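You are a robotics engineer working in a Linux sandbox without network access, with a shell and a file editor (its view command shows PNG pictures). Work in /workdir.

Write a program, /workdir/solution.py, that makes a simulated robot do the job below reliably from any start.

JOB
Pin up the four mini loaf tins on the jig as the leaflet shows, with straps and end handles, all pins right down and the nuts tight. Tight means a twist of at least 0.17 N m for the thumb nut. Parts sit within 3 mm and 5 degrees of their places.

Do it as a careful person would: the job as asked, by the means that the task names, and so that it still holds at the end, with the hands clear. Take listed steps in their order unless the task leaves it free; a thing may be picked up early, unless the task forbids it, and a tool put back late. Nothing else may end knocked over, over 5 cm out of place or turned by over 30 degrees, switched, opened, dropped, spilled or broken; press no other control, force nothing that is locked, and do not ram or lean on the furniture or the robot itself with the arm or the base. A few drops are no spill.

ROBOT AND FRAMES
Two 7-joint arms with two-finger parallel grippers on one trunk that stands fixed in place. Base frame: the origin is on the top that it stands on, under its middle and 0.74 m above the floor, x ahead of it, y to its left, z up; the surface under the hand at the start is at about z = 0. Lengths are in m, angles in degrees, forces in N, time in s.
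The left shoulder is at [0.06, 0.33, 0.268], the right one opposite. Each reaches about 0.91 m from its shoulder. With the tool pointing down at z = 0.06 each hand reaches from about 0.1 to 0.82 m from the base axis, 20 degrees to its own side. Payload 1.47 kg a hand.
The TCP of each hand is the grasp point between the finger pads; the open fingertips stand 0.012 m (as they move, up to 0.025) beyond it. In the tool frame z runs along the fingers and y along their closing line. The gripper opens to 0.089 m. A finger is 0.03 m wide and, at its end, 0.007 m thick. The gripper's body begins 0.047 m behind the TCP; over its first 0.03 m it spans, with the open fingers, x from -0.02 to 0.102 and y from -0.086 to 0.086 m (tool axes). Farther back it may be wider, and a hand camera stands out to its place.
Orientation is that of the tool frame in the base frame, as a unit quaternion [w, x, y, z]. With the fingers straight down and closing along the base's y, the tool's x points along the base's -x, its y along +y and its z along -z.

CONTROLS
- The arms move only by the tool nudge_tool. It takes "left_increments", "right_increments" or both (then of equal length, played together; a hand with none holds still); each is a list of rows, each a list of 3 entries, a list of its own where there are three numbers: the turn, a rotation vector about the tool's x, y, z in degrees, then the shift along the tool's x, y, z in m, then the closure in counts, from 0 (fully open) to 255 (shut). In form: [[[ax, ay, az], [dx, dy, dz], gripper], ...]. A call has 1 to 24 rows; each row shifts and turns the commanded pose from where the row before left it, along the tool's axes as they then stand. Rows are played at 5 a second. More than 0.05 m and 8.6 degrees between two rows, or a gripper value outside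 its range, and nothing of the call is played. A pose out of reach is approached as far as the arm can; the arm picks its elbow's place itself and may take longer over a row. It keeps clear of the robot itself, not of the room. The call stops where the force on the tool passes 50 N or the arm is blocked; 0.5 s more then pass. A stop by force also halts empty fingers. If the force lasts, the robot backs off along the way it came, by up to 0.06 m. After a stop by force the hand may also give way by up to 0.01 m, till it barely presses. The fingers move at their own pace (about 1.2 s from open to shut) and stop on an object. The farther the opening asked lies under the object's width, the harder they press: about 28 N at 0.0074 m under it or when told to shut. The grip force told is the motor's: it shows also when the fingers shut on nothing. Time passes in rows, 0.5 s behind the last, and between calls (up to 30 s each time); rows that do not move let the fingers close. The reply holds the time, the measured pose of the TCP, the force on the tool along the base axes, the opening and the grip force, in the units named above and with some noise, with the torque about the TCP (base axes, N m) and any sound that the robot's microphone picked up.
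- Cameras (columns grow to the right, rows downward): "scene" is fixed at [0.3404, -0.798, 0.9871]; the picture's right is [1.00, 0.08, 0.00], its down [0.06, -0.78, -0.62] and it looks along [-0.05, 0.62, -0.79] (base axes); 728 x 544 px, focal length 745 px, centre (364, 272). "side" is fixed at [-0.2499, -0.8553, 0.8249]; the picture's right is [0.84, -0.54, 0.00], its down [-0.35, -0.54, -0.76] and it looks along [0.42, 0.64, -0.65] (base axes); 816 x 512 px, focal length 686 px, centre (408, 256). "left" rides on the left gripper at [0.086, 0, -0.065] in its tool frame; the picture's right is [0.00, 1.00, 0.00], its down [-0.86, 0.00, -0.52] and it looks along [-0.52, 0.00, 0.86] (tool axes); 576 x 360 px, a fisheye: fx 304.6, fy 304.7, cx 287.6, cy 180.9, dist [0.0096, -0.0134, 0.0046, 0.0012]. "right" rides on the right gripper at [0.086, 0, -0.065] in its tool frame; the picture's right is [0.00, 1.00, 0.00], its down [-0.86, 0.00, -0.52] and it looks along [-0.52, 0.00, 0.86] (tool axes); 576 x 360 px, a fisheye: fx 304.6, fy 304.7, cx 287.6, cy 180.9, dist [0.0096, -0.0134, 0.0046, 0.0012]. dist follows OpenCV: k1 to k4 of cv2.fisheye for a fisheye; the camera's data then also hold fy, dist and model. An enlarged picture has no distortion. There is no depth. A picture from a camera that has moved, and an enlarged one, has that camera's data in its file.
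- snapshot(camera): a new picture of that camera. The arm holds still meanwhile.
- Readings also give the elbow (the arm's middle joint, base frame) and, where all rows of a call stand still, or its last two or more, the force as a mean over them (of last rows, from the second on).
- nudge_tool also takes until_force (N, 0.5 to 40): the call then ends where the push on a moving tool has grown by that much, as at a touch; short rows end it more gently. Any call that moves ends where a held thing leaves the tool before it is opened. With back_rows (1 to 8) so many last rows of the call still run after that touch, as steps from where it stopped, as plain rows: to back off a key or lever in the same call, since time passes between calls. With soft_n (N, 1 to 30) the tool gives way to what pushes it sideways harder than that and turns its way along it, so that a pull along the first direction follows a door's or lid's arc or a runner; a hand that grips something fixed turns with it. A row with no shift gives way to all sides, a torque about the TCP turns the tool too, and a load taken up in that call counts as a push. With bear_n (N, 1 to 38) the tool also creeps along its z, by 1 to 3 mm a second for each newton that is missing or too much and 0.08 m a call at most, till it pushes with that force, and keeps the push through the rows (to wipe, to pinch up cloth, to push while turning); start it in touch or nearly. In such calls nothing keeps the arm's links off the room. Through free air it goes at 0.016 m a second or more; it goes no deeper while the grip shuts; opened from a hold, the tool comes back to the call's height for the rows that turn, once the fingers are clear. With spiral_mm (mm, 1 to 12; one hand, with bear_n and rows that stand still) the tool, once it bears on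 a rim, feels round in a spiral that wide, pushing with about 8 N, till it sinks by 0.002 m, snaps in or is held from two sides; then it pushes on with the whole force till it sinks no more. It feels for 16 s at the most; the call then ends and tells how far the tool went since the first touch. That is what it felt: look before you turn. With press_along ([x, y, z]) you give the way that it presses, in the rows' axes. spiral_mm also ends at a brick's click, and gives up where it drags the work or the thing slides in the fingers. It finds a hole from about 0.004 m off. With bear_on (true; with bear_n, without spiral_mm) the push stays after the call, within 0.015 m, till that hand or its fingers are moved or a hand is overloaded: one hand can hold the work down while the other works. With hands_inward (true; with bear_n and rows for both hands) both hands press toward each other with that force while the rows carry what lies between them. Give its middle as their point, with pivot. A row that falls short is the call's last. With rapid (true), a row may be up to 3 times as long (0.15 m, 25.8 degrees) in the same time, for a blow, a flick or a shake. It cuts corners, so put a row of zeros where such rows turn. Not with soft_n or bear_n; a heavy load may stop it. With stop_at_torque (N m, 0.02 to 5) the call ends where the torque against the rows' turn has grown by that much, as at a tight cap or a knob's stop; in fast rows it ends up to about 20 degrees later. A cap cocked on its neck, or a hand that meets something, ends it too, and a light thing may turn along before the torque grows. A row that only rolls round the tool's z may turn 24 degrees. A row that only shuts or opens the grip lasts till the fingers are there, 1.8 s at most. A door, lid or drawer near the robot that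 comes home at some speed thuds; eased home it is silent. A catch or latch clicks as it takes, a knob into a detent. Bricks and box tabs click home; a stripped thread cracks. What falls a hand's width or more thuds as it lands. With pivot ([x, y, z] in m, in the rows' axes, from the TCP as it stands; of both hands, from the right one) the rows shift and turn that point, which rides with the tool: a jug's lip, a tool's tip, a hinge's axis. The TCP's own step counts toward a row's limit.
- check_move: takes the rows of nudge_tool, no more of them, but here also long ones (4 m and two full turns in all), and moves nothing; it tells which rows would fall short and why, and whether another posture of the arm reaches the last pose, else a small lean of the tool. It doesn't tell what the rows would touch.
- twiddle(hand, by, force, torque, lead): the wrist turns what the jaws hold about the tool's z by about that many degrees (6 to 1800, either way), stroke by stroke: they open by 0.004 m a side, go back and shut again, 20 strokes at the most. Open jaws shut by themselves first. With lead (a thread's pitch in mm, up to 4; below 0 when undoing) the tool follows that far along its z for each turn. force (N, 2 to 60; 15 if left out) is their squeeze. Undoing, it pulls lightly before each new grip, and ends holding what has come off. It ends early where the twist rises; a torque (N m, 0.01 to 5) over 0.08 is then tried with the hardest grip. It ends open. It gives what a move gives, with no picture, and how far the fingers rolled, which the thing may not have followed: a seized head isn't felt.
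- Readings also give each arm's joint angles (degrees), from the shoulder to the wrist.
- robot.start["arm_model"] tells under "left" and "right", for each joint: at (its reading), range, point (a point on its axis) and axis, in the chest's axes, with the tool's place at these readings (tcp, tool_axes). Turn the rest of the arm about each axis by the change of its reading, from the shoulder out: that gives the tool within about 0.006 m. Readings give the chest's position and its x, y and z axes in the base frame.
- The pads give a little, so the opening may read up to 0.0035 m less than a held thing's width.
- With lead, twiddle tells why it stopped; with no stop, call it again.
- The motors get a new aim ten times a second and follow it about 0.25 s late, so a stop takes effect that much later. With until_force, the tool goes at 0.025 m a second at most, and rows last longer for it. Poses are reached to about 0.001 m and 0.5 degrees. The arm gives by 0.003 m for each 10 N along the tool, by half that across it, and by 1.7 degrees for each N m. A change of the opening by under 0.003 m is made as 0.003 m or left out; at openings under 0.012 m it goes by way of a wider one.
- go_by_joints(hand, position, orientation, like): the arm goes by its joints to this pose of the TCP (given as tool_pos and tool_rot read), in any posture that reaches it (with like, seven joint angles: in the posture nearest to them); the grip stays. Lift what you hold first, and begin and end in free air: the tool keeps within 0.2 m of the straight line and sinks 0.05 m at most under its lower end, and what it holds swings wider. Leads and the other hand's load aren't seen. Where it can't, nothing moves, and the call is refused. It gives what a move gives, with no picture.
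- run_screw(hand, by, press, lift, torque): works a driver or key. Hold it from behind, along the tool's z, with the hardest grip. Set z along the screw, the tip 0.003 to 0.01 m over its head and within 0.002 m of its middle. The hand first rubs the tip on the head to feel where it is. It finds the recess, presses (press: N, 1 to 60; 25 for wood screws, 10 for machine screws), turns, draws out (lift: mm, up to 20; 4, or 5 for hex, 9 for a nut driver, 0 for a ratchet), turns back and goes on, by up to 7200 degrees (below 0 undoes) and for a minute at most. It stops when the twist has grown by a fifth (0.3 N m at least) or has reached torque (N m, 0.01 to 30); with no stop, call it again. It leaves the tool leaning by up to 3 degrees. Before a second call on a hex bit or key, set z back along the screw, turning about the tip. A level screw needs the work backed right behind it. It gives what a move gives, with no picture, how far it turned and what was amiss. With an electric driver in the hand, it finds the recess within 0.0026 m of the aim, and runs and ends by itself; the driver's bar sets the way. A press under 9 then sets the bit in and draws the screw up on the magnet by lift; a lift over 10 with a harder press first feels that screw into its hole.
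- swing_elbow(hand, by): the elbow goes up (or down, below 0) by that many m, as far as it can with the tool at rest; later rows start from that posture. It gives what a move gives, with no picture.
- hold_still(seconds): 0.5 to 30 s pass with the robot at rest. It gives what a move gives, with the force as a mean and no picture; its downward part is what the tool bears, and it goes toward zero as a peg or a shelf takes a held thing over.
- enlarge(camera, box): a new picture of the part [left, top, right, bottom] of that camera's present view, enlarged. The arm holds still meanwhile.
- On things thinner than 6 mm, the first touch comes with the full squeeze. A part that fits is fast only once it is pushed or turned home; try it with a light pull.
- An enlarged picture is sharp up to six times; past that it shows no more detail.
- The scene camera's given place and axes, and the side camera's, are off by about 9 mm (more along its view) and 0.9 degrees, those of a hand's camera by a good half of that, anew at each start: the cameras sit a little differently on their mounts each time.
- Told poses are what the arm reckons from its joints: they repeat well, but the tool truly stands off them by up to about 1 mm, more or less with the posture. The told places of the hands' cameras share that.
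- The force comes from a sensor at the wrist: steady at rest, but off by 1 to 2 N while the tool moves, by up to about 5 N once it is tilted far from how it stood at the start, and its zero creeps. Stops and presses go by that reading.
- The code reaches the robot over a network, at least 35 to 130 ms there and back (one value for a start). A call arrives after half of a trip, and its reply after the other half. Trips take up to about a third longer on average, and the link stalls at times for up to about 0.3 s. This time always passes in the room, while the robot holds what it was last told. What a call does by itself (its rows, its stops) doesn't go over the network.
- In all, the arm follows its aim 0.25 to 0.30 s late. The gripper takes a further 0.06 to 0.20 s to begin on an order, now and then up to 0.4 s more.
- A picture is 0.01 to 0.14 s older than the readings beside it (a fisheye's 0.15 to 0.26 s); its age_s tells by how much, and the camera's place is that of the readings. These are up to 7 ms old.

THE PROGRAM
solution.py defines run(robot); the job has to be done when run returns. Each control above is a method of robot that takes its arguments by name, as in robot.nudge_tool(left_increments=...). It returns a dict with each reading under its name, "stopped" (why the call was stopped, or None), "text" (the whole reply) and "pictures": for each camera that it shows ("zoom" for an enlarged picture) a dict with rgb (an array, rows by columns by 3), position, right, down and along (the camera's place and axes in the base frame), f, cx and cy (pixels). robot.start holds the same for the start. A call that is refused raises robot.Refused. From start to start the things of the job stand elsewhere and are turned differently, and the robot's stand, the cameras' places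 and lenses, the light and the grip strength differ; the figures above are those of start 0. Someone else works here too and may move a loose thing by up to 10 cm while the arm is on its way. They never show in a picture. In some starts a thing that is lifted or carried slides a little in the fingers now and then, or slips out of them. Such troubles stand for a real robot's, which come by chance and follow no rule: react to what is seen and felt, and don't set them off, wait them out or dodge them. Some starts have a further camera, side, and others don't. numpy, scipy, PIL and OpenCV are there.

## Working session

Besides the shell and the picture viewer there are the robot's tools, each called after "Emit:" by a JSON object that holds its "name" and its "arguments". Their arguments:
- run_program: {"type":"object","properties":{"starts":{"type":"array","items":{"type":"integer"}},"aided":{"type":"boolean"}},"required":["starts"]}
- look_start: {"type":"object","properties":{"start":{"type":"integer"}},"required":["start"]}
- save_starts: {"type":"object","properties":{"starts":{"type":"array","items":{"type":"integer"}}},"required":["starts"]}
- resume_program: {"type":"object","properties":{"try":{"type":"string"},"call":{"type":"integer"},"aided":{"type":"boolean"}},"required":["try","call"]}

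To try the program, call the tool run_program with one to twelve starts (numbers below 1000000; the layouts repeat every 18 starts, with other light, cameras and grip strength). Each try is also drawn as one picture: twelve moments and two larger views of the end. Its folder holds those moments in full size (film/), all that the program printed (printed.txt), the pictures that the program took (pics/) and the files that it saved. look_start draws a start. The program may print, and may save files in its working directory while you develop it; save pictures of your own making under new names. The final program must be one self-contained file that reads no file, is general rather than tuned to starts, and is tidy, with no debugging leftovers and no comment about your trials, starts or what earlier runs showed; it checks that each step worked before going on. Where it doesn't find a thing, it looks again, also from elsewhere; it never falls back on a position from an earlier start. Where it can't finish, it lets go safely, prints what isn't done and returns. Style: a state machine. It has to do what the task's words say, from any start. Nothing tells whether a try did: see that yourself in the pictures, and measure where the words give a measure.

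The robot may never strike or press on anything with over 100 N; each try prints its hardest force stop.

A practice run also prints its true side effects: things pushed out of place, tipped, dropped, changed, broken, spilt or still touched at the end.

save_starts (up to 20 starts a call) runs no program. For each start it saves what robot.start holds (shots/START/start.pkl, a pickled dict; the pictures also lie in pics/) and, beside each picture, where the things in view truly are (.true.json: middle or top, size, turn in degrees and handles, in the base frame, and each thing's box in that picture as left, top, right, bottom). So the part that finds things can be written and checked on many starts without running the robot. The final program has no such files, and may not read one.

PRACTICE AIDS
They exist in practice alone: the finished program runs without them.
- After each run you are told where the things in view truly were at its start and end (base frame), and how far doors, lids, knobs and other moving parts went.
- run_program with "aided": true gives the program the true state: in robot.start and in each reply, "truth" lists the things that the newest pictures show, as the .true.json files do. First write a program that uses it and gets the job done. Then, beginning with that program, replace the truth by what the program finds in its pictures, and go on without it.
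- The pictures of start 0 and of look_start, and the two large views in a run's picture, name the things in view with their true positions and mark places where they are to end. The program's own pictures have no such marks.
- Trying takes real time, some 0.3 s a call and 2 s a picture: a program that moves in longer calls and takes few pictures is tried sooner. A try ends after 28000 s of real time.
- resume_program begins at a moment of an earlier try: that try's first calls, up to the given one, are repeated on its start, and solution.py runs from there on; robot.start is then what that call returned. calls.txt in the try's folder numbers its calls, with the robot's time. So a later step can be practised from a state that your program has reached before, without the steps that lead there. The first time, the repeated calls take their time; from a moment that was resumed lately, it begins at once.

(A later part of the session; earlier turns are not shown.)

```bash
cd /workdir; cat src/55_bench.py
```

```text
# ---------------------------------------------------------------------------
# Keeping clear of the room
# ---------------------------------------------------------------------------

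SIDE_WALL = 0.546   # from the jig's middle, along it
FEET = np.array([(0.06, 0.33, 0.06), (0, 0, 0.035), (0.06, -0.33, 0.06)])   # x, y, radius in the base frame
PEGS = (-0.105, -0.062, -0.019, 0.024)
# Low things round the jig as (least x, most x, least y, most y, top): its foot,
# the pins' block, the nuts' tray with its pegs, and the straps' rack.
FIXTURES = np.array([(-0.069, 0.069, -0.2, 0.2, 0.012), (-0.122, 0.041, -0.317, -0.238, 0.025),
                     (-0.122, 0.041, -0.372, -0.317, 0.004),
                     *((x - 0.003, x + 0.003, -0.359, -0.353, 0.012) for x in PEGS),
                     (0.102, 0.182, -0.108, -0.092, 0.0142), (0.102, 0.182, 0.092, 0.108, 0.0142),
                     (0.137, 0.147, -0.1, 0.1, 0.008)])
# The room that is left for the nuts on their pegs as long as they have not been looked at.
NUT_ROOM = np.array([(x - 0.012, x + 0.012, -0.368, -0.344, 0.031) for x in PEGS])
WORK = (-0.055, 0.055, -0.195, 0.195)
# What a part may come to lie on, and the height of its top.
SUPPORTS = np.array([(-1, 1, -1, 1, 0.0), *FIXTURES[:3], (0.102, 0.182, -0.19, 0.19, 0.0155),
                     (*WORK, 0.016), (*WORK, 0.06)])


def beside(boxes, x, y):
    """Level distances from points to boxes; below zero inside them."""
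    boxes = np.atleast_2d(boxes)[:, :, None]
    return np.max([boxes[:, 0] - x, x - boxes[:, 1], boxes[:, 2] - y, y - boxes[:, 3]], 0)


def off(boxes, x, y, z):
    """Distances from points to boxes that stand on the bench; below zero inside them."""
    apart = np.array([beside(boxes, x, y), z - np.atleast_2d(boxes)[:, 4:]])
    return np.hypot(*np.maximum(apart, 0)) + np.minimum(apart.max(0), 0)


def surroundings(x, y, z):
    """Distances from points to the leaflet behind the straps, the bowls beside it and the two walls."""
    return [np.max([0.865 * (0.191 + 0.58 * z - x), abs(y) - 0.215, z - 0.265], 0),
            np.max([0.26 - x, z - 0.06], 0), 0.385 - x, SIDE_WALL - y]


def from_feet(points):
    """Level distances from points in the base frame to the columns of the robot."""
    return (np.linalg.norm(np.atleast_2d(points)[:, None, :2] - FEET[:, :2], axis=-1) - FEET[:, 2]).min(1)


def as_balls(points, radius=0.0):
    return np.c_[points, np.full(len(points), radius)]


def hand_balls(tool, opening):
    """Balls (x, y, z, radius) round the camera, the gripper's body and the wrist."""
    side = 0.027 + opening / 2
    balls = np.array([(0.086, 0, -0.065, 0.024), (0.05, 0, -0.1, 0.025), (-0.04, 0, -0.125, 0.036),
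                      *((x, y, -0.066, 0.016) for x in (-0.009, 0.009) for y in (-side, side)),
                      (0, 0, -0.11, 0.05), (0, 0, -0.2, 0.055), (0, 0, -0.3, 0.07)])
    return np.c_[apply(tool, balls[:, :3]), balls[:, 3]]


def finger_balls(tool, opening):
    points = [(x, side * (opening / 2 + 0.0035), fingertip_reach(opening) - back)
              for x in (-0.011, 0, 0.011) for side in (-1, 1) for back in (0.004, 0.016, 0.028)]
    return as_balls(apply(tool, points), 0.004)


class Bench:
    """What is known of the work place: the jig's pose, its filled seats and the loose parts."""

    levels = np.unique(SUPPORTS[:, 4])

    def __init__(self):
        self.jig = None
        self.filled = []
        self.loose = {kind: [] for kind, _ in STEPS}

    def local(self, points):
        return apply(inverse(self.jig), points).T

    def on_jig(self, point):
        return beside(WORK, *self.local(point)[:2]).item() < 0

    def in_range(self, point):
        """Whether a point lies before the leaflet and the bowls, and not on the robot."""
        x, y, _ = self.local(point)
        return (-0.34 < x < (0.2 if abs(y) < 0.21 else 0.3) and -0.6 < y < SIDE_WALL
                and from_feet(point).item() > 0.002)

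    def seated(self, kind):
        return [self.jig @ seat for other, seat in self.filled if other is kind]

    def level_of(self, height):
        return self.levels[abs(self.levels - height).argmin()]

    def bears(self, points, level):
        """Whether there is something of this height under any of the points."""
        x, y, _ = self.local(points)
        free = (beside(FIXTURES[FIXTURES[:, 4] > level + 0.002], x, y) > -0.002).all(0)
        return (free & (beside(SUPPORTS[SUPPORTS[:, 4] == level], x, y) < 0.003)).any()

    def holds_up(self, kind, place, within):
        """Whether a part can rest in a pose: on something and, if need be, against something."""
        footing, hull = kind.footing(place), apply(place, kind.hull)
        if isinstance(kind, Flat):      # it may lie on its like
            return footing > -within and kind.steady(place)
        if not any(self.bears(hull, level) for level in self.levels if abs(level - footing) < within):
            return False
        fixture, work = (off(boxes[boxes[:, 4] > footing + 0.006], *self.local(hull)).min(initial=1)
                         for boxes in (FIXTURES, SUPPORTS[-1:]))
        return fixture > -within and (min(fixture, work) < within or not kind.needs_prop(place))

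    def clearance(self, balls):
        """Least distance between balls and the jig, the bench and what stands round it."""
        x, y, z = self.local(balls[:, :3])
        return (np.min([off((*WORK, 0.08), x, y, z)[0], z, *surroundings(x, y, z)], 0) - balls[:, 3]).min()

    def elbow_room(self, balls, part, level):
        """Least distance between balls and all that stands higher than a level:
        the robot's feet too, and the loose parts but for one."""
        x, y, z = self.local(balls[:, :3])
        boxes = FIXTURES if self.loose[NUT] else np.vstack([FIXTURES, NUT_ROOM])
        boxes = boxes[boxes[:, 4] > level + 0.002]
        if not self.on_jig(part[:3, 3]):
            boxes = np.vstack([boxes, (*WORK, 0.08)])
        distances = [*off(boxes, x, y, z), *surroundings(x, y, z), np.maximum(from_feet(balls), z - 0.16)]
        distances += [kind.distance(apply(inverse(place), balls[:, :3]))
                      for kind, places in self.loose.items() for place in places if place is not part]
        return (np.min(distances, 0) - balls[:, 3]).min()

    def fill(self):
        """Takes the next seat as filled.  With the last of a kind, none is left lying about."""
        kind, seat = STEPS[len(self.filled)]
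        self.filled.append((kind, seat))
        if len(self.seated(kind)) == COUNTS[kind]:
            self.loose[kind] = []

    def note(self, kind, places):
        """Takes in new sightings of loose parts, in place of older ones."""
        for place in places:
            self.forget(kind, place)
            self.loose[kind].append(place)

    def forget(self, kind, place):
        self.loose[kind] = [other for other in self.loose[kind] if not kind.overlap(other, place)]

    def route(self, hand, start, goal, opening):
        """Stops from one pose to another, as low as the things on the bench allow."""
        for height in (0.16, 0.21, 0.28):
            ends = [at_height(end, max(end[2, 3], height)) for end in (start, goal)]
            way = hand.path(ends[1:], 0.04, 15, ends[0])
            if self.clearance(np.vstack([hand_balls(tool, opening) for tool in way])) > 0.008:
                break
        return [*ends, goal]

    def lane(self, kind, side, y, goal, floor):
        """Points (x, y, height) along one side of the jig and in to a goal that is
        given from the jig, as low as they can be over a floor; the way begins at `y`."""
        goal_x, goal_y, _ = goal[:3, 3]
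        x = side * max(0.095 + abs(apply(goal, kind.hull)[:, 0] - goal_x).max(), 0.117)
        entry = np.sign(y) * np.clip(abs(y), 0.21 + np.hypot(*kind.half), 0.3) if abs(y) > 0.2 else y
        strays = [other.highest(place) + 0.008 for other, places in self.loose.items() for place in places
                  if beside((x, x, entry, goal_y) if entry < goal_y else (x, x, goal_y, entry),
                            *self.local(place[:3, 3])[:2]).item() < kind.half[0] + other.half[1] + 0.01]
        skim = max([0.02 + 0.005 * (side > 0) + 0.006 * (kind is TIN), floor] + strays)
        cruise = max(self.cruise(kind), floor)
        last = kind.lowest(goal) + kind.depth + 0.008 if self.on_jig(apply(self.jig, goal[:3, 3])) else cruise
        for other, seat in self.filled:
            if isinstance(other, Round) and abs(seat[1, 3] - goal_y) < 0.01 and (seat[0, 3] - goal_x) * side > 0.01:
                last = max(last, other.highest(seat) + 0.008)
        along = [(x, goal_y, cruise)]
        if abs(goal_y - entry) > 0.08:
            along = [(x, entry + 0.06 * np.sign(goal_y - entry), skim), (x, goal_y, skim)]
        return [(x, entry, cruise), *along, (x, goal_y, last), (goal_x, goal_y, last)]

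    def cruise(self, kind):
        return max([kind.cruise] + [kind.highest(place) + 0.008 for place in self.loose[kind]])

    def carrying_routes(self, hand, kind, start, goal, held):
        """Ways to bring a held part over a goal, the safest first: low, and beside
        the jig rather than over it, so that a part which slips comes to no harm."""
        end = inverse(self.jig) @ goal
        x, y, _ = self.local((start @ held)[:3, 3])
        goal_x, goal_y, _ = end[:3, 3]
        high = max(0.095, kind.lowest(end) + kind.depth + 0.019)
        plans = [(0, [(goal_x, goal_y, self.cruise(kind))]),
                 *((1 - side * (goal_x + 0.2 * x) + 8 * floor, self.lane(kind, side, y, end, floor))
                   for side in (-1, 1) for floor in (0, 0.06, 0.09)),
                 *((2 + height, [(x, y, height), (goal_x, goal_y, height)]) for height in (high, 0.14))]
        routes = []
        for cost, plan in plans:
            stops = [self.jig @ shifted(end, px - goal_x, py - goal_y, pz - kind.lowest(end)) @ inverse(held)
                     for px, py, pz in plan]
            if plan[0][2] >= high:
                stops[0] = shifted(start, z=plan[0][2] - kind.lowest(start @ held))
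            loads = [apply(tool @ held, kind.hull) for tool in [start] + hand.path(stops, 0.02, 10, start)]
            feet = [from_feet(load).min() for load in loads]
            outside = loads[1:1 + len(hand.path(stops[:max(len(stops) - 1, 1)], 0.02, 10, start))]
            if (min(feet) > min(0.015, feet[0] - 0.002)
                    and (plan[0][2] >= high or self.clearance(as_balls(np.vstack(outside))) > 0.007)):
                routes.append((cost + 8 * np.maximum(0.1 - np.array(feet), 0).mean(),
                               stops + [shifted(goal, z=kind.depth + 0.008) @ inverse(held)]))
        return [stops for _, stops in sorted(routes, key=lambda entry: entry[0])]

    def roomy(self, hand, tools, postures, opening):
        """Whether hand and arm keep off the room, or at least come no nearer to it than they begin."""
        for track, margin in (([hand_balls(tool, opening) for tool in tools], 0.003),
                              ([hand.arm.balls(angles) for angles in postures], 0.012)):
            room = [self.clearance(balls) for balls in track]
            if min(room[1:]) < min(margin, max(room[:2]) - 0.002):
                return False
        return True

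    def unobstructed(self, hand, stops, opening):
        tools = [hand.aim] + hand.path(stops, 0.06, 15)
        return self.roomy(hand, tools, hand.arm.follow(hand.read("joint angles"), tools), opening)

    def passable(self, hand, stops, opening):
        """Whether hand and arm get through the stops without touching the room."""
        return self.unobstructed(hand, stops, opening) and hand.reaches(stops)


def strain(hand, tool):
    """A cost that grows as a pose nears the limits of the arm or the robot's own feet."""
    wrist = tool @ pose(WRIST)
    radius = hand.radius(wrist)
    balls = np.vstack([hand_balls(tool, 0.03)[:8], as_balls(apply(tool, [(0, 0, FINGERTIP)]), 0.015)])
    near = (from_feet(balls) - balls[:, 3]).min()
    inward = -tool[:2, 2] @ (wrist[:2, 3] - hand.shoulder) / radius
    return (25 * max(0.25 - radius, 0) + 300 * max(0.185 - radius, 0) + 25 * max(radius - 0.66, 0)
            + 20 * max(0.06 - near, 0) + 100 * max(0.025 - near, 0)
            + 6 * max(inward - 0.35, 0) + (hand.twist(tool) / 180) ** 4)


def viewpoints(hand, target, distance):
    """Tool poses whose camera looks at a target, as (cost, pose), the handiest first."""
    found = []
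    for turn in range(-135, 136, 45):
        for tilt in (0, 15):
            axes = fingers_down((0, 0, 0), hand.heading(flat(*target)) + turn, tilt)
            tool = pose(target - apply(axes @ CAMERA_MOUNT, (0, -0.1 * distance, distance))) @ axes
            cramped = 10 * max(0.33 - hand.radius(tool @ pose(WRIST)), 0)
            found.append((strain(hand, tool) + cramped + abs(turn) / 400 - tilt / 100, tool))
    return sorted(found, key=lambda entry: entry[0])
```

```bash
cd /workdir; sed -n 1,420p src/60_job.py
```

```text
# ---------------------------------------------------------------------------
# The job, as a state machine: each state is a method that returns the next.
# ---------------------------------------------------------------------------

# Calibration views: turn from the arm's heading, tilt, height, place along the jig.
CALIBRATION_VIEWS = [(130, 0, 0.14, 0), (45, 0, 0.13, 0.08), (-45, 0, 0.14, -0.08),
                     (-130, 0, 0.13, 0), (-90, 25, 0.16, 0.06), (-30, 0, 0.19, -0.05)]
# Where a part that misses its hole is tried next: along and across the fingers.
PROBES = [(0.0025, 0), (-0.0025, 0), (0, 0.002), (0, -0.002), (0.005, 0), (-0.005, 0)]
# Places on the bench, from the jig, that a search looks at.
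LOOKOUTS = [(0.03, 0.32), (-0.16, 0.2), (-0.15, 0.42), (0.14, 0.42), (0.14, 0), (-0.14, -0.03),
            (-0.04, -0.3), (0.15, -0.3), (-0.18, -0.24), (0.03, -0.46)]
MOST_SETBACKS = 24      # for one part
MOST_RETRIES = 2        # with one grip, or with a part that has been set in


class Job:
    def __init__(self, robot):
        self.robot = robot
        # A step may fail, be refused, or meet a picture that cannot be worked out.
        self.troubles = (Setback, robot.Refused, ArithmeticError, LookupError, ValueError, cv2.error)
        self.hands = [Hand(robot, side) for side in ("left", "right")]
        self.hand = None
        self.bench = Bench()
        self.spills = {kind: [] for kind, _ in STEPS}   # where parts went astray
        self.setbacks, self.lookouts, self.retries = [], [], 0
        self.kind = self.planner = self.errand = None
        self.goal = None        # where the part in hand goes
        self.held = None        # its pose in the tool's frame
        self.to_seat = False    # whether the goal is its seat
        self.set_in = False     # whether it has been let go there
        self.tight = False

    def run(self):
        state = self.find_jig
        while state:
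            try:
                state = state()
            except self.troubles as trouble:
                self.setbacks.append(str(trouble))
                state = self.recover if len(self.setbacks) < MOST_SETBACKS else self.give_up

    # -- getting about -------------------------------------------------------

    def straighten(self):
        """Brings the elbow up.  The shoulder's first and third joints drift apart, which would swing
        the arm aside; they are unwound where the hand is, or else with the upper arm upright."""
        hand = self.hand
        upright = flat(*hand.shoulder, 0, hand.heading(hand.aim)) @ fingers_down((0.45, 0, 0.36), hand.twist(hand.aim))
        for most, place in ((15, at_height(hand.aim, max(hand.aim[2, 3], 0.18))), (60, upright)):
            if self.bench.jig is not None and abs(hand.read("joint angles")[2]) > most and self.travel(place):
                postures = hand.arm.unwinding(hand.read("joint angles"))
                tools = np.array([hand.arm.forward(angles)[2] for angles in postures])
                if (tools[:, 2, 3].min() > 0.15 and abs(tools - tools[0])[:, :3, 3].max() < 0.1
                        and self.bench.roomy(hand, tools, postures, OPEN)):
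                    hand.take_posture(postures[-1])
        hand.raise_elbow()

    def park(self):
        """Takes the hand up and out of the other's way."""
        hand = self.hand
        if hand.side == "left":
            goal = fingers_down((*(hand.shoulder + (0.32, -0.03)), 0.6), 0)
        else:
            goal = fingers_down((*(hand.shoulder + (0.25, -0.24)), 0.42), -45)
        self.straighten()
        stops = [at_height(hand.aim, max(hand.aim[2, 3], 0.16)), goal]
        if self.bench.jig is not None and not self.bench.unobstructed(hand, stops, hand.read("width")):
            raise Setback(f"the {hand.side} arm had no room to draw back")
        hand.move(*stops)

    def use(self, hand):
        if hand is not self.hand:
            self.hand = self.hands[1 - self.hands.index(hand)]
            self.park()
            self.hand = hand
        if hand.jig is not None:
            self.bench.jig = hand.jig
        self.straighten()

    def able_hands(self):
        return [hand for hand in self.hands if hand.jig is not None]

    def travel(self, goal):
        """Goes to a pose over the top of things, if there is a way."""
        hand, opening = self.hand, self.hand.read("width")
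        stops = self.bench.route(hand, hand.aim, goal, opening)
        if not self.bench.passable(hand, stops, opening):
            return False
        hand.move(*stops, settle=2)
        return True

    def look_at(self, target, distance, skip=0):
        """A wide picture of a place on the bench, or None if no hand gets there."""
        choices = {hand: viewpoints(hand, target, distance) for hand in self.able_hands()}
        for hand in sorted(choices, key=lambda h: choices[h][0][0] + 0.5 * (h is not self.hand)):
            self.use(hand)
            for _, tool in choices[hand][skip:skip + 8]:
                body = hand_balls(tool, OPEN)
                if self.bench.clearance(body) > 0.02 and from_feet(body).min() > 0.045 and self.travel(tool):
                    hand.open_to(OPEN)
                    return hand.snapshot()
        return None

    def closer(self, place, reach):
        """An enlarged picture of a part and its surroundings."""
        points = apply(place, self.kind.hull)
        return self.hand.look(np.vstack([points + (x, y, 0) for x in (-reach, reach) for y in (-reach, reach)]))

    def back_off(self):
        """Draws a hand that is low away from whatever it is at."""
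        hand = self.hand
        hand.adopt()
        if hand.aim[2, 3] < 0.15:
            outward = (hand.aim[:2, 3] - hand.shoulder) / hand.radius(hand.aim)
            ways = [-0.04 * hand.aim[:3, 2], (0, 0, 0.04), (*0.02 * outward, 0.04)]
            way = next((way for way in ways if hand.reaches([shifted(hand.aim, *way)])), ways[1])
            hand.move(shifted(hand.aim, *way), step=0.015)

    # -- states: getting ready -----------------------------------------------

    def find_jig(self):
        self.use(self.hands[0])
        hand = self.hand
        start = min(self.robot.start["left_tool_pos"][1], 0.45)
        views = [(start, 0), (start - 0.15, -30), (start, 40), (start - 0.3, 0)]
        for y, facing in np.roll(views, -len(self.setbacks), 0):
            hand.move(fingers_down((0.4, y, 0.36), facing, 12), settle=1)
            jig, match = spot_jig(hand.snapshot())
            if match > 0.5:
                self.bench.jig = jig
                return self.calibrate
        raise Setback("the jig was not found")

    def calibrate(self):
        """Each hand that works at the jig learns its camera's mount from the formers' holes."""
        for hand in self.hands:
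            if hand.jig is None and hand.radius(self.bench.jig) < 0.55:
                self.use(hand)
                self.calibrate_hand(hand)
        if not self.able_hands():
            raise Setback("the jig is out of reach")
        return self.next_step

    def calibrate_hand(self, hand):
        jig, shots, misfit = self.bench.jig, [], None
        way_round = 1 if hand.twist_now() > 0 else -1
        for turn, tilt, height, y in CALIBRATION_VIEWS:
            axes = fingers_down((0, 0, 0), hand.heading(jig) + way_round * turn, tilt)
            if self.travel(pose(apply(jig, (0, y, FORMER_TOP)) - apply(axes, (0, 0, height - FORMER_TOP))) @ axes):
                view = hand.look(apply(jig, FORMER_HOLES), 30)
                sightings = sight_former_holes(view, jig, (0.03, 0.016, 0.008)[min(len(shots), 2)])
                if len(sightings) >= 3:
                    shots.append((view, sightings))
                    hand.mount, jig, misfit = solve_mount(shots, jig)
        if len(shots) < 4 or misfit > 0.001:
            hand.mount = CAMERA_MOUNT
            raise Setback(f"the {hand.side} camera did not make out the formers' holes")
        hand.jig = self.bench.jig = jig

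    # -- states: fetching a part ---------------------------------------------

    def next_step(self):
        if len(self.bench.filled) == len(STEPS):
            return self.retreat
        self.kind, seat = STEPS[len(self.bench.filled)]
        self.planner = Planner(self.bench, self.able_hands(), self.kind, seat)
        self.setbacks, self.set_in = [], False
        self.begin_search()
        return self.approach if self.bench.loose[self.kind] else self.search

    def begin_search(self):
        spills = self.spills[self.kind][::-1]
        middle = spills[0] if spills else self.kind.supply
        others = sorted(LOOKOUTS, key=lambda place: np.linalg.norm(np.subtract(place, middle)))
        self.lookouts = [(place, skip) for skip in (0, 4) for place in spills[:3] + others]

    def lose(self, place):
        """Notes that a part has gone astray near a pose."""
        self.bench.forget(self.kind, place)
        self.spills[self.kind].append(self.bench.local(place[:3, 3])[:2])
        self.held, self.set_in = None, False
        self.begin_search()

    def search(self):
        """Looks from one place after another until a part is seen."""
        kind = self.kind
        if not self.lookouts:
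            self.setbacks.append(f"no {kind.name} was found that can be taken")
            return self.give_up
        place, skip = self.lookouts.pop(0)
        if skip and not self.spills[kind]:
            self.spills[kind].append(kind.supply)
        view = self.look_at(apply(self.bench.jig, (*place, 0.02)), 0.34 if isinstance(kind, Flat) else 0.23, skip)
        if view is None:
            return self.search
        self.bench.note(kind, spot(view, kind, self.bench, self.closer if self.spills[kind] else None))
        return self.approach if self.bench.loose[kind] else self.search

    def lifted(self, errand):
        """The tool's pose with an errand's part raised to where it is carried."""
        return shifted(errand.pick, z=max(self.kind.cruise - self.kind.lowest(errand.part), 0.015))

    def try_out(self, errands, opening):
        """Takes a hand to the start of one errand after another, the handiest first."""
        planner = self.planner
        waiting = {errand: planner.repeats(errand.hand, errand.pick) for errand in best_of(errands)}
        most = len(planner.misses) + 40
        self.straighten()
        while waiting and len(planner.misses) < most:
            errand = min(waiting, key=lambda other: other.cost + 0.7 * (other.hand is not self.hand))
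            hand = errand.hand
            if waiting.pop(errand) == planner.repeats(hand, errand.pick):
                if hand is not self.hand:
                    self.use(hand)
                planner.misses.append((hand, errand.pick))
                if way_in := planner.way_in(errand, opening):
                    self.errand = errand
                    hand.closure = hand.counts(opening)
                    hand.move(*way_in, settle=2)
                    yield errand

    def approach(self):
        """Points the fingers at a part that can be taken to the seat, or else to a lay-by."""
        kind, bench = self.kind, self.bench
        for self.to_seat, plan in ((True, self.planner.to_seat), (False, self.planner.to_lay_by)):
            for errand in self.try_out(plan(), kind.opening):
                hand, lift = errand.hand, self.lifted(errand)
                for self.goal in errand.goals:
                    if any(bench.passable(hand, [errand.pick, lift, *route, self.goal @ errand.grip], kind.opening)
                           for route in bench.carrying_routes(hand, kind, lift, self.goal, inverse(errand.grip))):
                        return self.examine
        return self.drag

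    def look_again(self):
        """Measures the errand's part anew; returns whether it was much as expected."""
        kind, bench, errand = self.kind, self.bench, self.errand
        view, astray = self.closer(errand.part, 0.01), bool(self.spills[kind])
        starts = [errand.part]
        if astray:
            starts += resting_poses(view, kind, kind.centre(errand.part), yaw_of(errand.part), bench, True)
        found, score = pin_down(view, kind, starts, 0.01, bench if astray else None)
        if score < 0.58:
            self.lose(errand.part)
            raise Setback(f"the {kind.name} was no longer where it had been seen")
        bench.forget(kind, errand.part)
        bench.note(kind, [found])
        spin = bearing(errand.part[:3, 1] @ found[:3, :3]) - 90
        if isinstance(kind, Flat) or abs(found[2, 2]) < 0.95:
            spin = 180 * round(spin / 180) * (kind.period < 360)
        found = found @ flat(0, 0, 0, spin)
        change = inverse(errand.part) @ found
        if np.linalg.norm(turn_of(change)) > 12:
            raise Setback(f"the {kind.name} lay otherwise than it had seemed")
        errand.part = found
        return np.linalg.norm(change[:3, 3]) < 0.005 and np.linalg.norm(turn_of(change)) < 4

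    def examine(self):
        """A last look at the part, which may have been moved."""
        kind, hand, errand = self.kind, self.hand, self.errand
        for _ in range(3):
            as_expected = self.look_again()
            hover = errand.pick @ pose((0, 0, -kind.hover))
            if not self.bench.passable(hand, [hover, errand.pick], kind.opening):
                return self.approach
            if as_expected:
                break
            hand.move(hover, settle=2)
        hand.move(errand.pick @ pose((0, 0, -0.6 * kind.hover)))
        return self.grasp

    def grasp(self):
        kind, hand, errand = self.kind, self.hand, self.errand
        if hand.feel(errand.pick, 5, 0.003 if self.spills[kind] else 0.005) > 0.0045:
            self.lose(errand.part)
            raise Setback(f"the fingers met something on the way to the {kind.name}")
        hand.shut()
        if not hand.holds(kind.span(errand.part)):
            self.lose(errand.part)
            raise Setback(f"the fingers did not close on the {kind.name}")
        self.planner.misses.pop()
        self.bench.forget(kind, errand.part)
        held = inverse(hand.measured()) @ errand.part
        self.held, self.retries = shifted(held, y=-apply(held, kind.pinched)[1]), 0
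        hand.move(self.lifted(errand), step=0.012)
        return self.carry

    def drag(self):
        """Slides a part that the fingers cannot get round to where they can."""
        kind, bench = self.kind, self.bench
        for errand in self.try_out(list(self.planner.drags()), 0.004):
            hand, way = errand.hand, (errand.goals[0] - errand.part)[:3, 3]
            overshoot = 1 + 0.005 / np.linalg.norm(way)     # the part lags behind the fingers
            self.look_again()
            if bench.passable(hand, [errand.pick, shifted(errand.pick, *way * overshoot)], 0.004):
                hand.move(shifted(errand.pick, z=0.015))
                hand.feel(shifted(errand.pick, z=-0.006), 3, 0.002)
                bench.forget(kind, errand.part)
                self.lose(shifted(errand.part, *way))
                hand.bear(5, 5, hand.path([shifted(hand.aim, *way * overshoot)], 0.006, 8))
                hand.move(shifted(hand.aim, z=0.03), step=0.01)
                raise Setback(f"the {kind.name} lay where it could not be gripped")
        bench.loose[kind] = []
        return self.search

    # -- states: setting it in -----------------------------------------------

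    def tool_for(self, goal, above=0.0):
        return shifted(goal, z=above) @ inverse(self.held)

    def carry(self):
        kind, hand = self.kind, self.hand
        if hand.is_empty():
            raise Setback(f"the {kind.name} slipped")
        for route in self.bench.carrying_routes(hand, kind, hand.aim, self.goal, self.held):
            if self.bench.passable(hand, route, kind.width):
                hand.move(*route, step=0.03, settle=2)
                return self.align if self.to_seat else self.lay_by
        raise Setback(f"there was no way to carry the {kind.name}")

    def set_down(self):
        """Lowers the held part until it touches, and lets go."""
        hand, place = self.hand, self.hand.aim @ self.held
        hand.feel(shifted(hand.aim, z=-self.kind.lowest(place) - 0.01), 3, 0.0025)
        self.lose(place)
        hand.open_to(max(self.kind.opening, hand.read("width") + 0.008))

    def lay_by(self):
        self.set_down()
        raise Setback(f"the {self.kind.name} had to be gripped afresh")

    def align(self):
        """Measures the part in the fingers and brings it exactly over its seat."""
        kind, hand = self.kind, self.hand
        for _ in range(3):
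            if not hand.holds(kind.width):
                raise Setback(f"the {kind.name} slipped")
            expected = hand.measured() @ self.held
            view = hand.look(np.vstack([apply(expected, kind.hull), self.goal[:3, 3]]), 25)
            found, score = in_grip(view, kind, expected)
            if score < 0.45:
                raise Setback(f"the {kind.name} was not made out between the fingers")
            self.held = inverse(view.tool) @ found
            if isinstance(kind, Round):
                self.goal = sight_socket(view, kind, self.goal)
            over = self.tool_for(self.goal, kind.depth + 0.008)
            small = np.linalg.norm((over - hand.aim)[:3, 3]) < 0.004
            hand.move(over, step=0.01, settle=0 if small else 2)
            if small:
                break
        return self.insert

    def insert(self):
        """Lowers the part onto its seat.  One that is held in a corner of the pads would
        swivel if it were rubbed round, so it is lifted and tried a little aside."""
        kind, hand = self.kind, self.hand
        home = self.tool_for(self.goal)
        cornered = isinstance(kind, Round) and not self.errand.part[2, 2] > 0.95
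        fingertips = finger_balls(home, kind.width)[:, 2].min() - 0.004
        slack = 0.004 + cornered * max(self.goal[2, 3] - fingertips, 0)

        def stuck():
            return hand.measured()[2, 3] - home[2, 3] > slack

        for along, across in [(0, 0)] + PROBES * cornered:
            aim = shifted(home, *apply(flat(0, 0, 0, yaw_of(home)), (along, across, 0)))
            hand.move(*(at_height(end, home[2, 3] + kind.depth + 0.004) for end in (hand.aim, aim)), step=0.01)
            hand.feel(shifted(aim, z=-0.002), 4, 0.0025)
            if stuck():
                hand.bear(6 if cornered else 8, 10)
            if not stuck():
                break
        if stuck() and not cornered:
            hand.bear(12 if kind is PIN else 8, 2, spiral_mm=3.5)
        if stuck() or not hand.holds(kind.width):
            raise Setback(f"the {kind.name} did not go onto its seat")
        hand.open_to(kind.width + 0.013)
        self.held, self.set_in, self.tight, self.retries = None, True, False, 0
        return self.tighten if kind is NUT else self.check

    def come_over(self, hand):
        """Brings a hand over a pin or a nut that has been set in, unless it is there."""
        if hand is not self.hand or gap(hand.aim, self.goal) > 0.08:
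            self.use(hand)
            self.goal, hand.closure = hand.jig @ self.planner.seat, hand.counts(self.kind.opening)
            if not any(self.travel(fingers_down(self.goal[:3, 3] + (0, 0, 0.075), hand.heading(self.goal) + turn))
                       for turn in (0, -45, 45, -90, 90)):
                raise Setback(f"there was no way to the {self.kind.name}")

    def tighten(self):
        """Runs the nut down with the fingers upright over the stud."""
        hand = self.planner.turner()
        self.hand.open_to(NUT.opening)
        self.come_over(hand)
        height = self.goal[2, 3] + 0.044
        for _ in range(7):
            hand.move(fingers_down((*self.goal[:2, 3], height), yaw_of(hand.aim)), step=0.01)
            self.tight = hand.twiddle(NUT_TORQUE)
            if self.tight:
                return self.check
            height = max(hand.aim[2, 3], self.goal[2, 3] + 0.045 - NUT_TRAVEL)
        raise Setback("the thumb nut did not get tight")

    def check(self):
        """Looks whether a flat part sits in its place; feels whether a pin or a nut is down."""
        kind, hand = self.kind, self.hand
        if hand.aim[2, 3] < 0.15:
            hand.move(shifted(hand.aim, z=kind.hover), step=0.02, settle=2)
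        if isinstance(kind, Flat):
            found, score = pin_down(self.closer(self.goal, 0.005), kind, [self.goal], 0.005)
            if score < 0.35 or gap(found, self.goal) > 0.003:
                raise Setback(f"the {kind.name} was not seen in its place")
        else:
            self.come_over(hand)
            proud = self.touch_top(shifted(self.goal, z=kind.top - NUT_TRAVEL * (kind is NUT)))
            if proud < -0.004:
                self.lose(self.goal)
                raise Setback(f"the {kind.name} was not felt in its place")
```

```bash
cd /workdir; sed -n 420,500p src/60_job.py; cat w/q22.py; cat w/q23.py; cat w/devtail.py
```

```text
                raise Setback(f"the {kind.name} was not felt in its place")
            if kind is NUT and not self.tight:
                return self.tighten
            if proud > 0.0022:
                self.tight = False
                self.setbacks.append(f"the {kind.name} was not right down")
                if self.retries < MOST_RETRIES:
                    return self.recover
                if kind is NUT or len(self.setbacks) >= MOST_SETBACKS:
                    return self.give_up
                self.bench.loose[kind], self.set_in = [shifted(self.goal, z=proud)], False
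                return self.approach
        self.bench.fill()
        return self.next_step

    def touch_top(self, top):
        """Presses on a seated part with shut fingers; returns how far it stands proud."""
        hand = self.hand
        hand.closure = hand.counts(0.004)
        tool = fingers_down(top[:3, 3] + (0, 0, fingertip_reach(0.004)), yaw_of(hand.aim))
        hand.move(shifted(tool, z=0.025), settle=3)
        hand.move(shifted(tool, z=0.011), step=0.01)
        hand.feel(shifted(tool, z=-0.006), 6 + 6 * min(self.retries, MOST_RETRIES), 0.002)
        proud = hand.measured()[2, 3] - tool[2, 3]
        hand.move(shifted(tool, z=0.02), step=0.01)
        return proud

    # -- states: trouble and the end -----------------------------------------

    def recover(self):
        """Finds out where the part is now, and goes on from there."""
        kind, hand = self.kind, self.hand
        if kind is None:
            self.back_off()
            return self.find_jig
        if self.held is not None:
            hand.shut()
            place = hand.measured() @ self.held
            if not hand.is_empty():
                self.retries += 1
                if self.retries > 2 * MOST_RETRIES:
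                    return self.lay_by
                if self.to_seat and (self.retries > MOST_RETRIES or not hand.holds(kind.width)):
                    self.goal, self.to_seat = self.errand.part, False
                    self.planner.misses.append((hand, self.errand.pick))
                hand.move(shifted(hand.aim, z=0.015), step=0.01)
                return self.carry
            self.lose(place)
            self.set_in, self.tight, self.retries = self.to_seat and gap(place, self.goal) < 0.008, False, 0
        if hand.read("width") < kind.opening - 0.003:
            hand.open_to(kind.opening)
        self.back_off()
        self.retries += 1
        if self.set_in and isinstance(kind, Flat) and self.retries > MOST_RETRIES:
            self.lose(self.goal)
        return self.check if self.set_in else self.search

    def give_up(self):
        left = Counter(kind.name for kind, _ in STEPS[len(self.bench.filled):])
        print(f"Stopped because {self.setbacks[-1]}. Not done:",
              ", ".join(f"{count} x {name}" for name, count in left.items()))
        return self.retreat

    def let_go(self):
        if self.held is not None and not self.hand.is_empty():
            self.set_down()

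    def retreat(self):
        """Lets go of whatever is held and takes the hand clear."""
        for action in (self.let_go, self.back_off, self.park, partial(self.hand.open_to, OPEN)):
            try:
                action()
            except self.troubles as trouble:
                print(f"While getting clear, {trouble}.")
        return None


def run(robot):
    Job(robot).run()
from lib import *
import os
class R: pass
def mkhand(L,side,reading):
    r=R(); r.start=dict(L[0][2]); r.start['pictures']={side:{}}; h=Hand(r,side); h.reading=reading; h.adopt(); return h
if __name__=='__main__':
  for r in sorted(glob.glob('../runs/02[4589]_*')):
    r=os.path.basename(r); L=rawlog(r); cal=pickle.load(open('/workdir/runs/%s/cal.pkl'%r,'rb')); b=Bench(); b.jig=cal['left'][1]
    if b.jig[1,3]>0.1: continue
    prev=L[0][2]; out=[]
    for i,(n,k,d,_) in enumerate(L):
        if 'left_tool_pos' not in d: continue
        if n=='nudge_tool' and 'left_increments' in k and abs(d['left_tool_pos'][2]-0.6)<0.01 and prev['left_tool_pos'][2]<0.4:
            h=mkhand(L,'left',prev); goal=fingers_down((*(h.shoulder + (0.32, -0.03)), 0.6), 0)
            tools=[h.aim]+h.path([at_height(h.aim,max(h.aim[2,3],0.16)),goal],0.06,15); P=h.arm.follow(h.read('joint angles'),tools)
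            ar=[b.clearance(h.arm.balls(a)) for a in P]; hr=[b.clearance(hand_balls(t,h.read('width'))) for t in tools]
            out.append('#%d J3 %.0f arm %.0f@%d/%d hand %.0f end pred %.0f true %.0f'%(i,P[0][2],1000*min(ar),np.argmin(ar),len(ar),1000*min(hr),1000*ar[-1],1000*b.clearance(h.arm.balls(np.array(d['left_joint angles'])))))
        prev=d
    print(r,'y0 %.2f'%b.jig[1,3]); [print('    ',o) for o in out]
from q22 import *
cases=[]
for r in sorted(glob.glob('../runs/02[45689]_*')):
    r=os.path.basename(r); L=rawlog(r); cal=pickle.load(open('/workdir/runs/%s/cal.pkl'%r,'rb')); b=Bench(); b.jig=cal['left'][1]
    if b.jig[1,3]>0: continue
    got=[(i,d) for i,(n,k,d,_) in enumerate(L) if n=='nudge_tool' and 'left_increments' in k and 0.12<d['left_tool_pos'][2]<0.4 and abs(d['left_joint angles'][2])<60]
    for i,d in got[::4]:
        h=mkhand(L,'left',d); a=h.arm.follow(h.read('joint angles'),[at_height(h.aim,max(h.aim[2,3],0.18))]*2)[-1]
        if abs(a[2])>15: a=h.arm.unwinding(a)[-1]
        h.aim=at_height(h.aim,max(h.aim[2,3],0.18)); h.reading=dict(d); h.reading['left_joint angles']=a
        cases.append((r,i,h,b))
print(len(cases))
for dx,dy,z in [(0.32,-0.03,0.6),(0.36,-0.06,0.57),(0.38,-0.03,0.55),(0.38,-0.1,0.54),(0.42,-0.03,0.5),(0.42,-0.1,0.49),(0.45,-0.03,0.46),(0.45,-0.1,0.45),(0.4,-0.15,0.5)]:
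    m=[];e=[];j=[]
    for r,i,h,b in cases:
        goal=fingers_down((*(h.shoulder + (dx,dy)), z), 0)
        tools=[h.aim]+h.path([goal],0.06,15); P=h.arm.follow(h.read('joint angles'),tools)
        ar=[b.clearance(h.arm.balls(a)) for a in P]; m.append(min(ar[1:])-min(0,ar[0]-0.012)); e.append(ar[-1]); j.append(P[-1])
    print((dx,dy,z),'min path',np.round(1000*np.percentile(m,[0,5,25,50])),'end',np.round(1000*np.percentile(e,[0,50])),np.round(np.median(j,0)))

import pickle, time, sys, traceback
np.set_printoptions(precision=4,suppress=True,linewidth=200)
BUDGET=1900; CALLS=1800; STEP_CALLS=300; LOOSE_NUTS=False; DROPS={}; TIPS=0; _tips={}; SKIP=False; NOTES=[]; RESUME=None; STOP_AT=99; MARK=[0]; SEED=0
class TooLong(Exception): pass
class LogRobot:
    def __init__(s,r):
        s.r=r; s.start=r.start; s.Refused=r.Refused; s.log=[('start',{},s.strip(r.start),time.time())]; s.t=0; s.truth=[]
    def strip(s,d):
        d=dict(d); d['pictures']={k:{a:(b if a!='rgb' else cv2.imencode('.png',b)[1]) for a,b in p.items()} for k,p in d.get('pictures',{}).items()}; return d
    def __getattr__(s,n):
        def f(**k):
            if time.time()-s.log[0][3]>BUDGET or len(s.log)>CALLS: raise RuntimeError('!!!! out of practice time')
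            if len(s.log)-MARK[0]>STEP_CALLS: MARK[0]=len(s.log); raise TooLong()
            try: d=getattr(s.r,n)(**k)
            except s.Refused as e: print('      REFUSED',n,e); raise
            s.log.append((n,k,s.strip(d),time.time())); s.t=d.get('t',s.t)
            if d.get('pictures'): s.truth=d.get('truth') or []
            side='left' if 'left_increments' in k or k.get('hand')=='left' else 'right'
            extra=[a+':'+str(v) for a,v in d.items() if not any(a.startswith(x) for x in ('left_','right_','chest','text','truth','pictures','stopped')) and a!='t' and 'joints allow' not in a and 'so far' not in a]
            if n in('nudge_tool','twiddle') and (d.get('stopped') or extra or n=='twiddle'):
                print('      #%d'%(len(s.log)-1),n,{a:v for a,v in k.items() if 'incr' not in a and a!='press_along'},d.get(side+'_tool_pos'),'F',d.get(side+'_wrist_force'),'w',d.get(side+'_width'),str(d.get('stopped')).split(';')[0].replace('the force on the tool changed by as much as was asked','touch').replace('stopped in ','').replace(' hand)',')')[:90],extra or '')
            return d
        return f
    def save(s): pickle.dump(s.log,open('log.pkl','wb')); pickle.dump(NOTES,open('notes.pkl','wb'))
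NAMES={'tin':'mini loaf tin','strap':'flat strap','pin':'tack pin','end handle':'end handle','thumb nut':'thumb nut'}
def near_truth(kind,p):
    T=[o for o in ROBOT.truth if o.get('name')==NAMES[kind.name] and 'centre' in o]
    if not T: return ''
    c=apply(p,{'tin':(0,0,.021),'strap':(0,0,.00125),'pin':(0,0,0),'end handle':(0,.003,.0085)}.get(kind.name,(0,0,0)))
    o=min(T,key=lambda o:np.linalg.norm(o['centre']-c))
    return 'err %s tilt %s'%(np.round((c-o['centre'])*1000,1),o['tilt'])
def desc(kind,p): return '(%.3f %.3f z%.0f l%.0f y%.0f)'%(*apply(inverse(JOB.bench.jig),kind.centre(p))[:2],1000*kind.footing(p),np.degrees(np.arccos(np.clip(p[2,2],-1,1))),yaw_of(p) if abs(p[2,2])>.8 else bearing(-p[:3,2]))
def traced(name,show):
    old=globals()[name]
    def new(*a,**k):
        r=old(*a,**k); print('      #%d'%(len(ROBOT.log)-1),name,show(r,*a)); return r
    globals()[name]=new
def traced_method(cls,name,show):
    old=getattr(cls,name)
    def new(*a,**k):
        r=old(*a,**k); print('      #%d'%(len(ROBOT.log)-1),name,show(r,*a)); return r
    setattr(cls,name,new)
def state(name):
    old=getattr(Job,name)
    def new(self):
        global JOB
        JOB=self; ex=''
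        n=len(self.bench.filled)
        if name=='next_step':
            MARK[0]=len(ROBOT.log)
            if n>=STOP_AT: return self.retreat
            pickle.dump({h.side:(h.mount,h.jig) for h in self.hands},open('cal.pkl','wb'))
            if n<len(STEPS): ex='======== %d %s %s'%(n,STEPS[n][0].name,STEPS[n][1][:2,3])
        if name=='recover' or name=='give_up': ex='!!!!!!!! '+self.setbacks[-1]
        if name=='grasp': g=self.errand.pick; q=self.goal@self.errand.grip; ex='%s part %s facing %.0f lean %.0f cost %.2f -> %s %.0f %.0f %s'%(self.hand.side,desc(self.kind,self.errand.part),yaw_of(g),lean_of(g)*np.sign(g[2,0]),self.errand.cost,'seat' if self.to_seat else 'LAYBY %s'%np.round(self.bench.local(self.goal[:3,3]),2),yaw_of(q),lean_of(q)*np.sign(q[2,0]),near_truth(self.kind,self.errand.part))
        if name=='carry': ex='w %.4f f %.1f'%(self.hand.read('width'),self.hand.read('grip_force'))
        if name=='check': ex=str(self.hand.read('tool_pos'))
        if name not in('examine','insert','align'): print('%6.1f #%d %s %s'%(ROBOT.t,len(ROBOT.log)-1,name,ex))
        sys.stdout.flush()
        try: return old(self)
        except TooLong:
            self.setbacks.append('too many calls for one part'); return self.give_up
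    setattr(Job,name,new)
traced('spot',lambda r,v,kind,*a:' '.join(desc(kind,p) for p in r))
traced('in_grip',lambda r,v,kind,e:(NOTES.append((len(ROBOT.log)-1,'in_grip',kind.name,e,r)) or '')+'%.2f d %s %s %s'%(r[1],np.round((inverse(e)@r[0])[:3,3]*1000,1),np.round(turn_of(inverse(e)@r[0]),1),near_truth(kind,r[0])))
traced('sight_socket',lambda r,v,kind,s:np.round((r-s)[:2,3]*1000,1))
_pd=pin_down
def pin_down(view,kind,starts,reach,loose=None):
    r=_pd(view,kind,starts,reach,loose)
    if sys._getframe(1).f_code.co_name in('look_again','check'):
        NOTES.append((len(ROBOT.log)-1,'look',kind.name,starts,r)); print('      #%d'%(len(ROBOT.log)-1),'look %.2f d %s %s %s'%(r[1],np.round((r[0]-starts[0])[:3,3]*1000,1),desc(kind,r[0]) if loose else '',near_truth(kind,r[0])))
    return r
_drags=Planner.drags; Planner.drags=lambda s:list(_drags(s))
for _m in('to_seat','to_lay_by','drags'): traced_method(Planner,_m,lambda r,*a:'%d errands %s'%(len(r),[(e.hand.side[0],round(float(e.cost),1)) for e in best_of(r)[:3]]))
_passable=Bench.passable
def passable(self,hand,stops,opening):
    n=len(ROBOT.log); r=_passable(self,hand,stops,opening)
    if not r: print('         no way (%s)'%('room' if n==len(ROBOT.log) else 'arm'),sys._getframe(1).f_code.co_name,hand.side[0],np.round(stops[-1][:3,3],2),'f%.0f l%.0f'%(yaw_of(stops[-1]),lean_of(stops[-1])*np.sign(stops[-1][2,0])))
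    return r
Bench.passable=passable
traced_method(Job,'touch_top',lambda r,*a:round(r*1000,1))
traced_method(Job,'calibrate_hand',lambda r,s,h:(h.side,h.jig[:3,3],round(yaw_of(h.jig),2)))
_tp=Hand.take_posture
def take_posture(self,angles):
    before=self.read('joint angles'); aim=self.aim; t=ROBOT.t; _tp(self,angles)
    print('      #%d unwind %s'%(len(ROBOT.log)-1,self.side),np.round(before),'->',np.round(self.read('joint angles')),'miss %.1f deg, tool off %.1f mm, %.1f s'%(abs(angles-self.read('joint angles')).max(),1000*np.linalg.norm((aim-self.aim)[:3,3]),ROBOT.t-t),self.reading['stopped'] or '')
Hand.take_posture=take_posture
import random as _random
_move=Hand.move; _plan={}
def move(self,*stops,**k):
    caller=sys._getframe(1).f_code.co_name
    if caller=='carry': print('      route',[tuple(np.round([*JOB.bench.local((t@JOB.held)[:3,3])[:2],JOB.kind.lowest(t@JOB.held)],3).tolist()) for t in stops])
    if caller=='carry' and JOB.to_seat and _tips.pop(len(JOB.bench.filled),None):
        part=self.aim@JOB.held; ways=[(s,a) for s in(1,-1) for a in (0,30,-30,60,-60,90,-90)]; RNG.shuffle(ways)
        for s,a in sorted(ways,key=lambda w:abs(w[1])//45):
            p=turned(part,a)@pose((0,0,.021),(s*60,0,0))@pose((0,0,-.021)); p=shifted(p,z=0.02-TIN.lowest(p)); tool=p@inverse(JOB.held)
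            way=[shifted(tool,z=0.04),tool,tool@pose((0,0,-0.05))]
            if JOB.bench.elbow_room(np.vstack([hand_balls(tool,0.07),as_balls(apply(p,TIN.corners),0.01)]),part,0)>0.005 and strain(self,tool)<3 and JOB.bench.passable(self,way,0.07):
                _move(self,*way[:2]); self.open_to(0.072); _move(self,way[2]); self.shut(); print('      FORCED TIP at',JOB.bench.local(p[:3,3]))
                JOB.held=inverse(self.aim)@p
                raise Setback('forced tip')
    if caller=='carry' and JOB.to_seat and _plan.pop(len(JOB.bench.filled),None):
        poses=self.path(stops,0.03,8.0); n=int(len(poses)*RNG.random()**1.5)
        if n: self.play(poses[:n])
        p=self.measured()@JOB.held
        self.open_to(self.read('width')+0.012); self.shut(); print('      FORCED DROP at',JOB.bench.local(p[:3,3]),'share %.2f'%(n/len(poses)))
        raise Setback('forced drop')
    return _move(self,*stops,**k)
Hand.move=move
_give_up=Job.give_up
def give_up(self):
    if not SKIP or self.kind is None or self.kind in (TIN,STRAP) or self.held is not None or len(self.bench.filled)>=len(STEPS): return _give_up(self)
    print('!!!!!!!! SKIPPED',self.kind.name); self.bench.filled.append(STEPS[len(self.bench.filled)]); self.spills[self.kind]=[]; self.bench.loose[self.kind]=[]
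    while len(self.bench.filled)<len(STEPS) and STEPS[len(self.bench.filled)][0] is self.kind and not self.planner.to_seat() and 0: pass
    try: self.back_off()
    except Setback: return self.retreat
    return self.next_step
_find_jig=Job.find_jig
def find_jig(self):
    if not RESUME: return _find_jig(self)
    for h in self.hands:
        h.mount,h.jig=(None if m is None else np.array(m) for m in RESUME['cal'][h.side])
    self.hand=min(self.hands,key=lambda h:h.aim[2,3]); self.bench.jig=self.hand.jig; self.bench.filled=STEPS[:RESUME['filled']]
    return self.next_step
Job.find_jig=find_jig
_tighten=Job.tighten
def tighten(self):
    if not LOOSE_NUTS: return _tighten(self)
    self.hand.open_to(NUT.opening); self.hand.move(shifted(self.hand.aim,z=0.04),step=0.02)
    print('      proud',self.touch_top(shifted(self.goal,z=NUT.top)))
    self.bench.filled.append(STEPS[len(self.bench.filled)]); return self.next_step
Job.tighten=tighten
Job.give_up=give_up
for _n,_f in list(vars(Job).items()):
    if callable(_f) and _n in STATES: state(_n)
_run=run
def run(robot):
    global ROBOT,RNG
    global RESUME
    if RESUME:
        reading=robot.hold_still(seconds=0.5); pics={h:robot.snapshot(camera=h)['pictures'][h] for h in('left','right')}
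        key=min(RESUME,key=lambda k:abs(k-reading['t'])); RESUME=RESUME[key]
        class R:
            start={**reading,'arm_model':RESUME['arm_model'],'chest position':[0,0,0.268],'pictures':pics}
            def __getattr__(s,n,r=robot): return getattr(r,n)
        robot=R()
    RNG=_random.Random(int(robot.start['pictures']['left']['rgb'].sum())+SEED)
    for kind in (TIN,STRAP,PIN,HANDLE,NUT):
        _plan.update({i:1 for i in RNG.sample([i for i,(k,_) in enumerate(STEPS) if k is kind],DROPS.get(kind.name,0))})
    _tips.update({i:1 for i in RNG.sample(range(4),TIPS)})
    ROBOT=robot=LogRobot(robot)
    sys.stdout=open('out.txt','w')
    try: _run(robot)
    except Exception: traceback.print_exc(file=sys.stdout)
    finally:
        print('END t',robot.t); robot.save(); sys.stdout.close(); sys.stdout=sys.__stdout__
        L=open('out.txt').read().split('\n'); print('\n'.join([l for l in L if '!!!!' in l or 'Stopped' in l or 'Error' in l or 'END' in l][-8:]))
```

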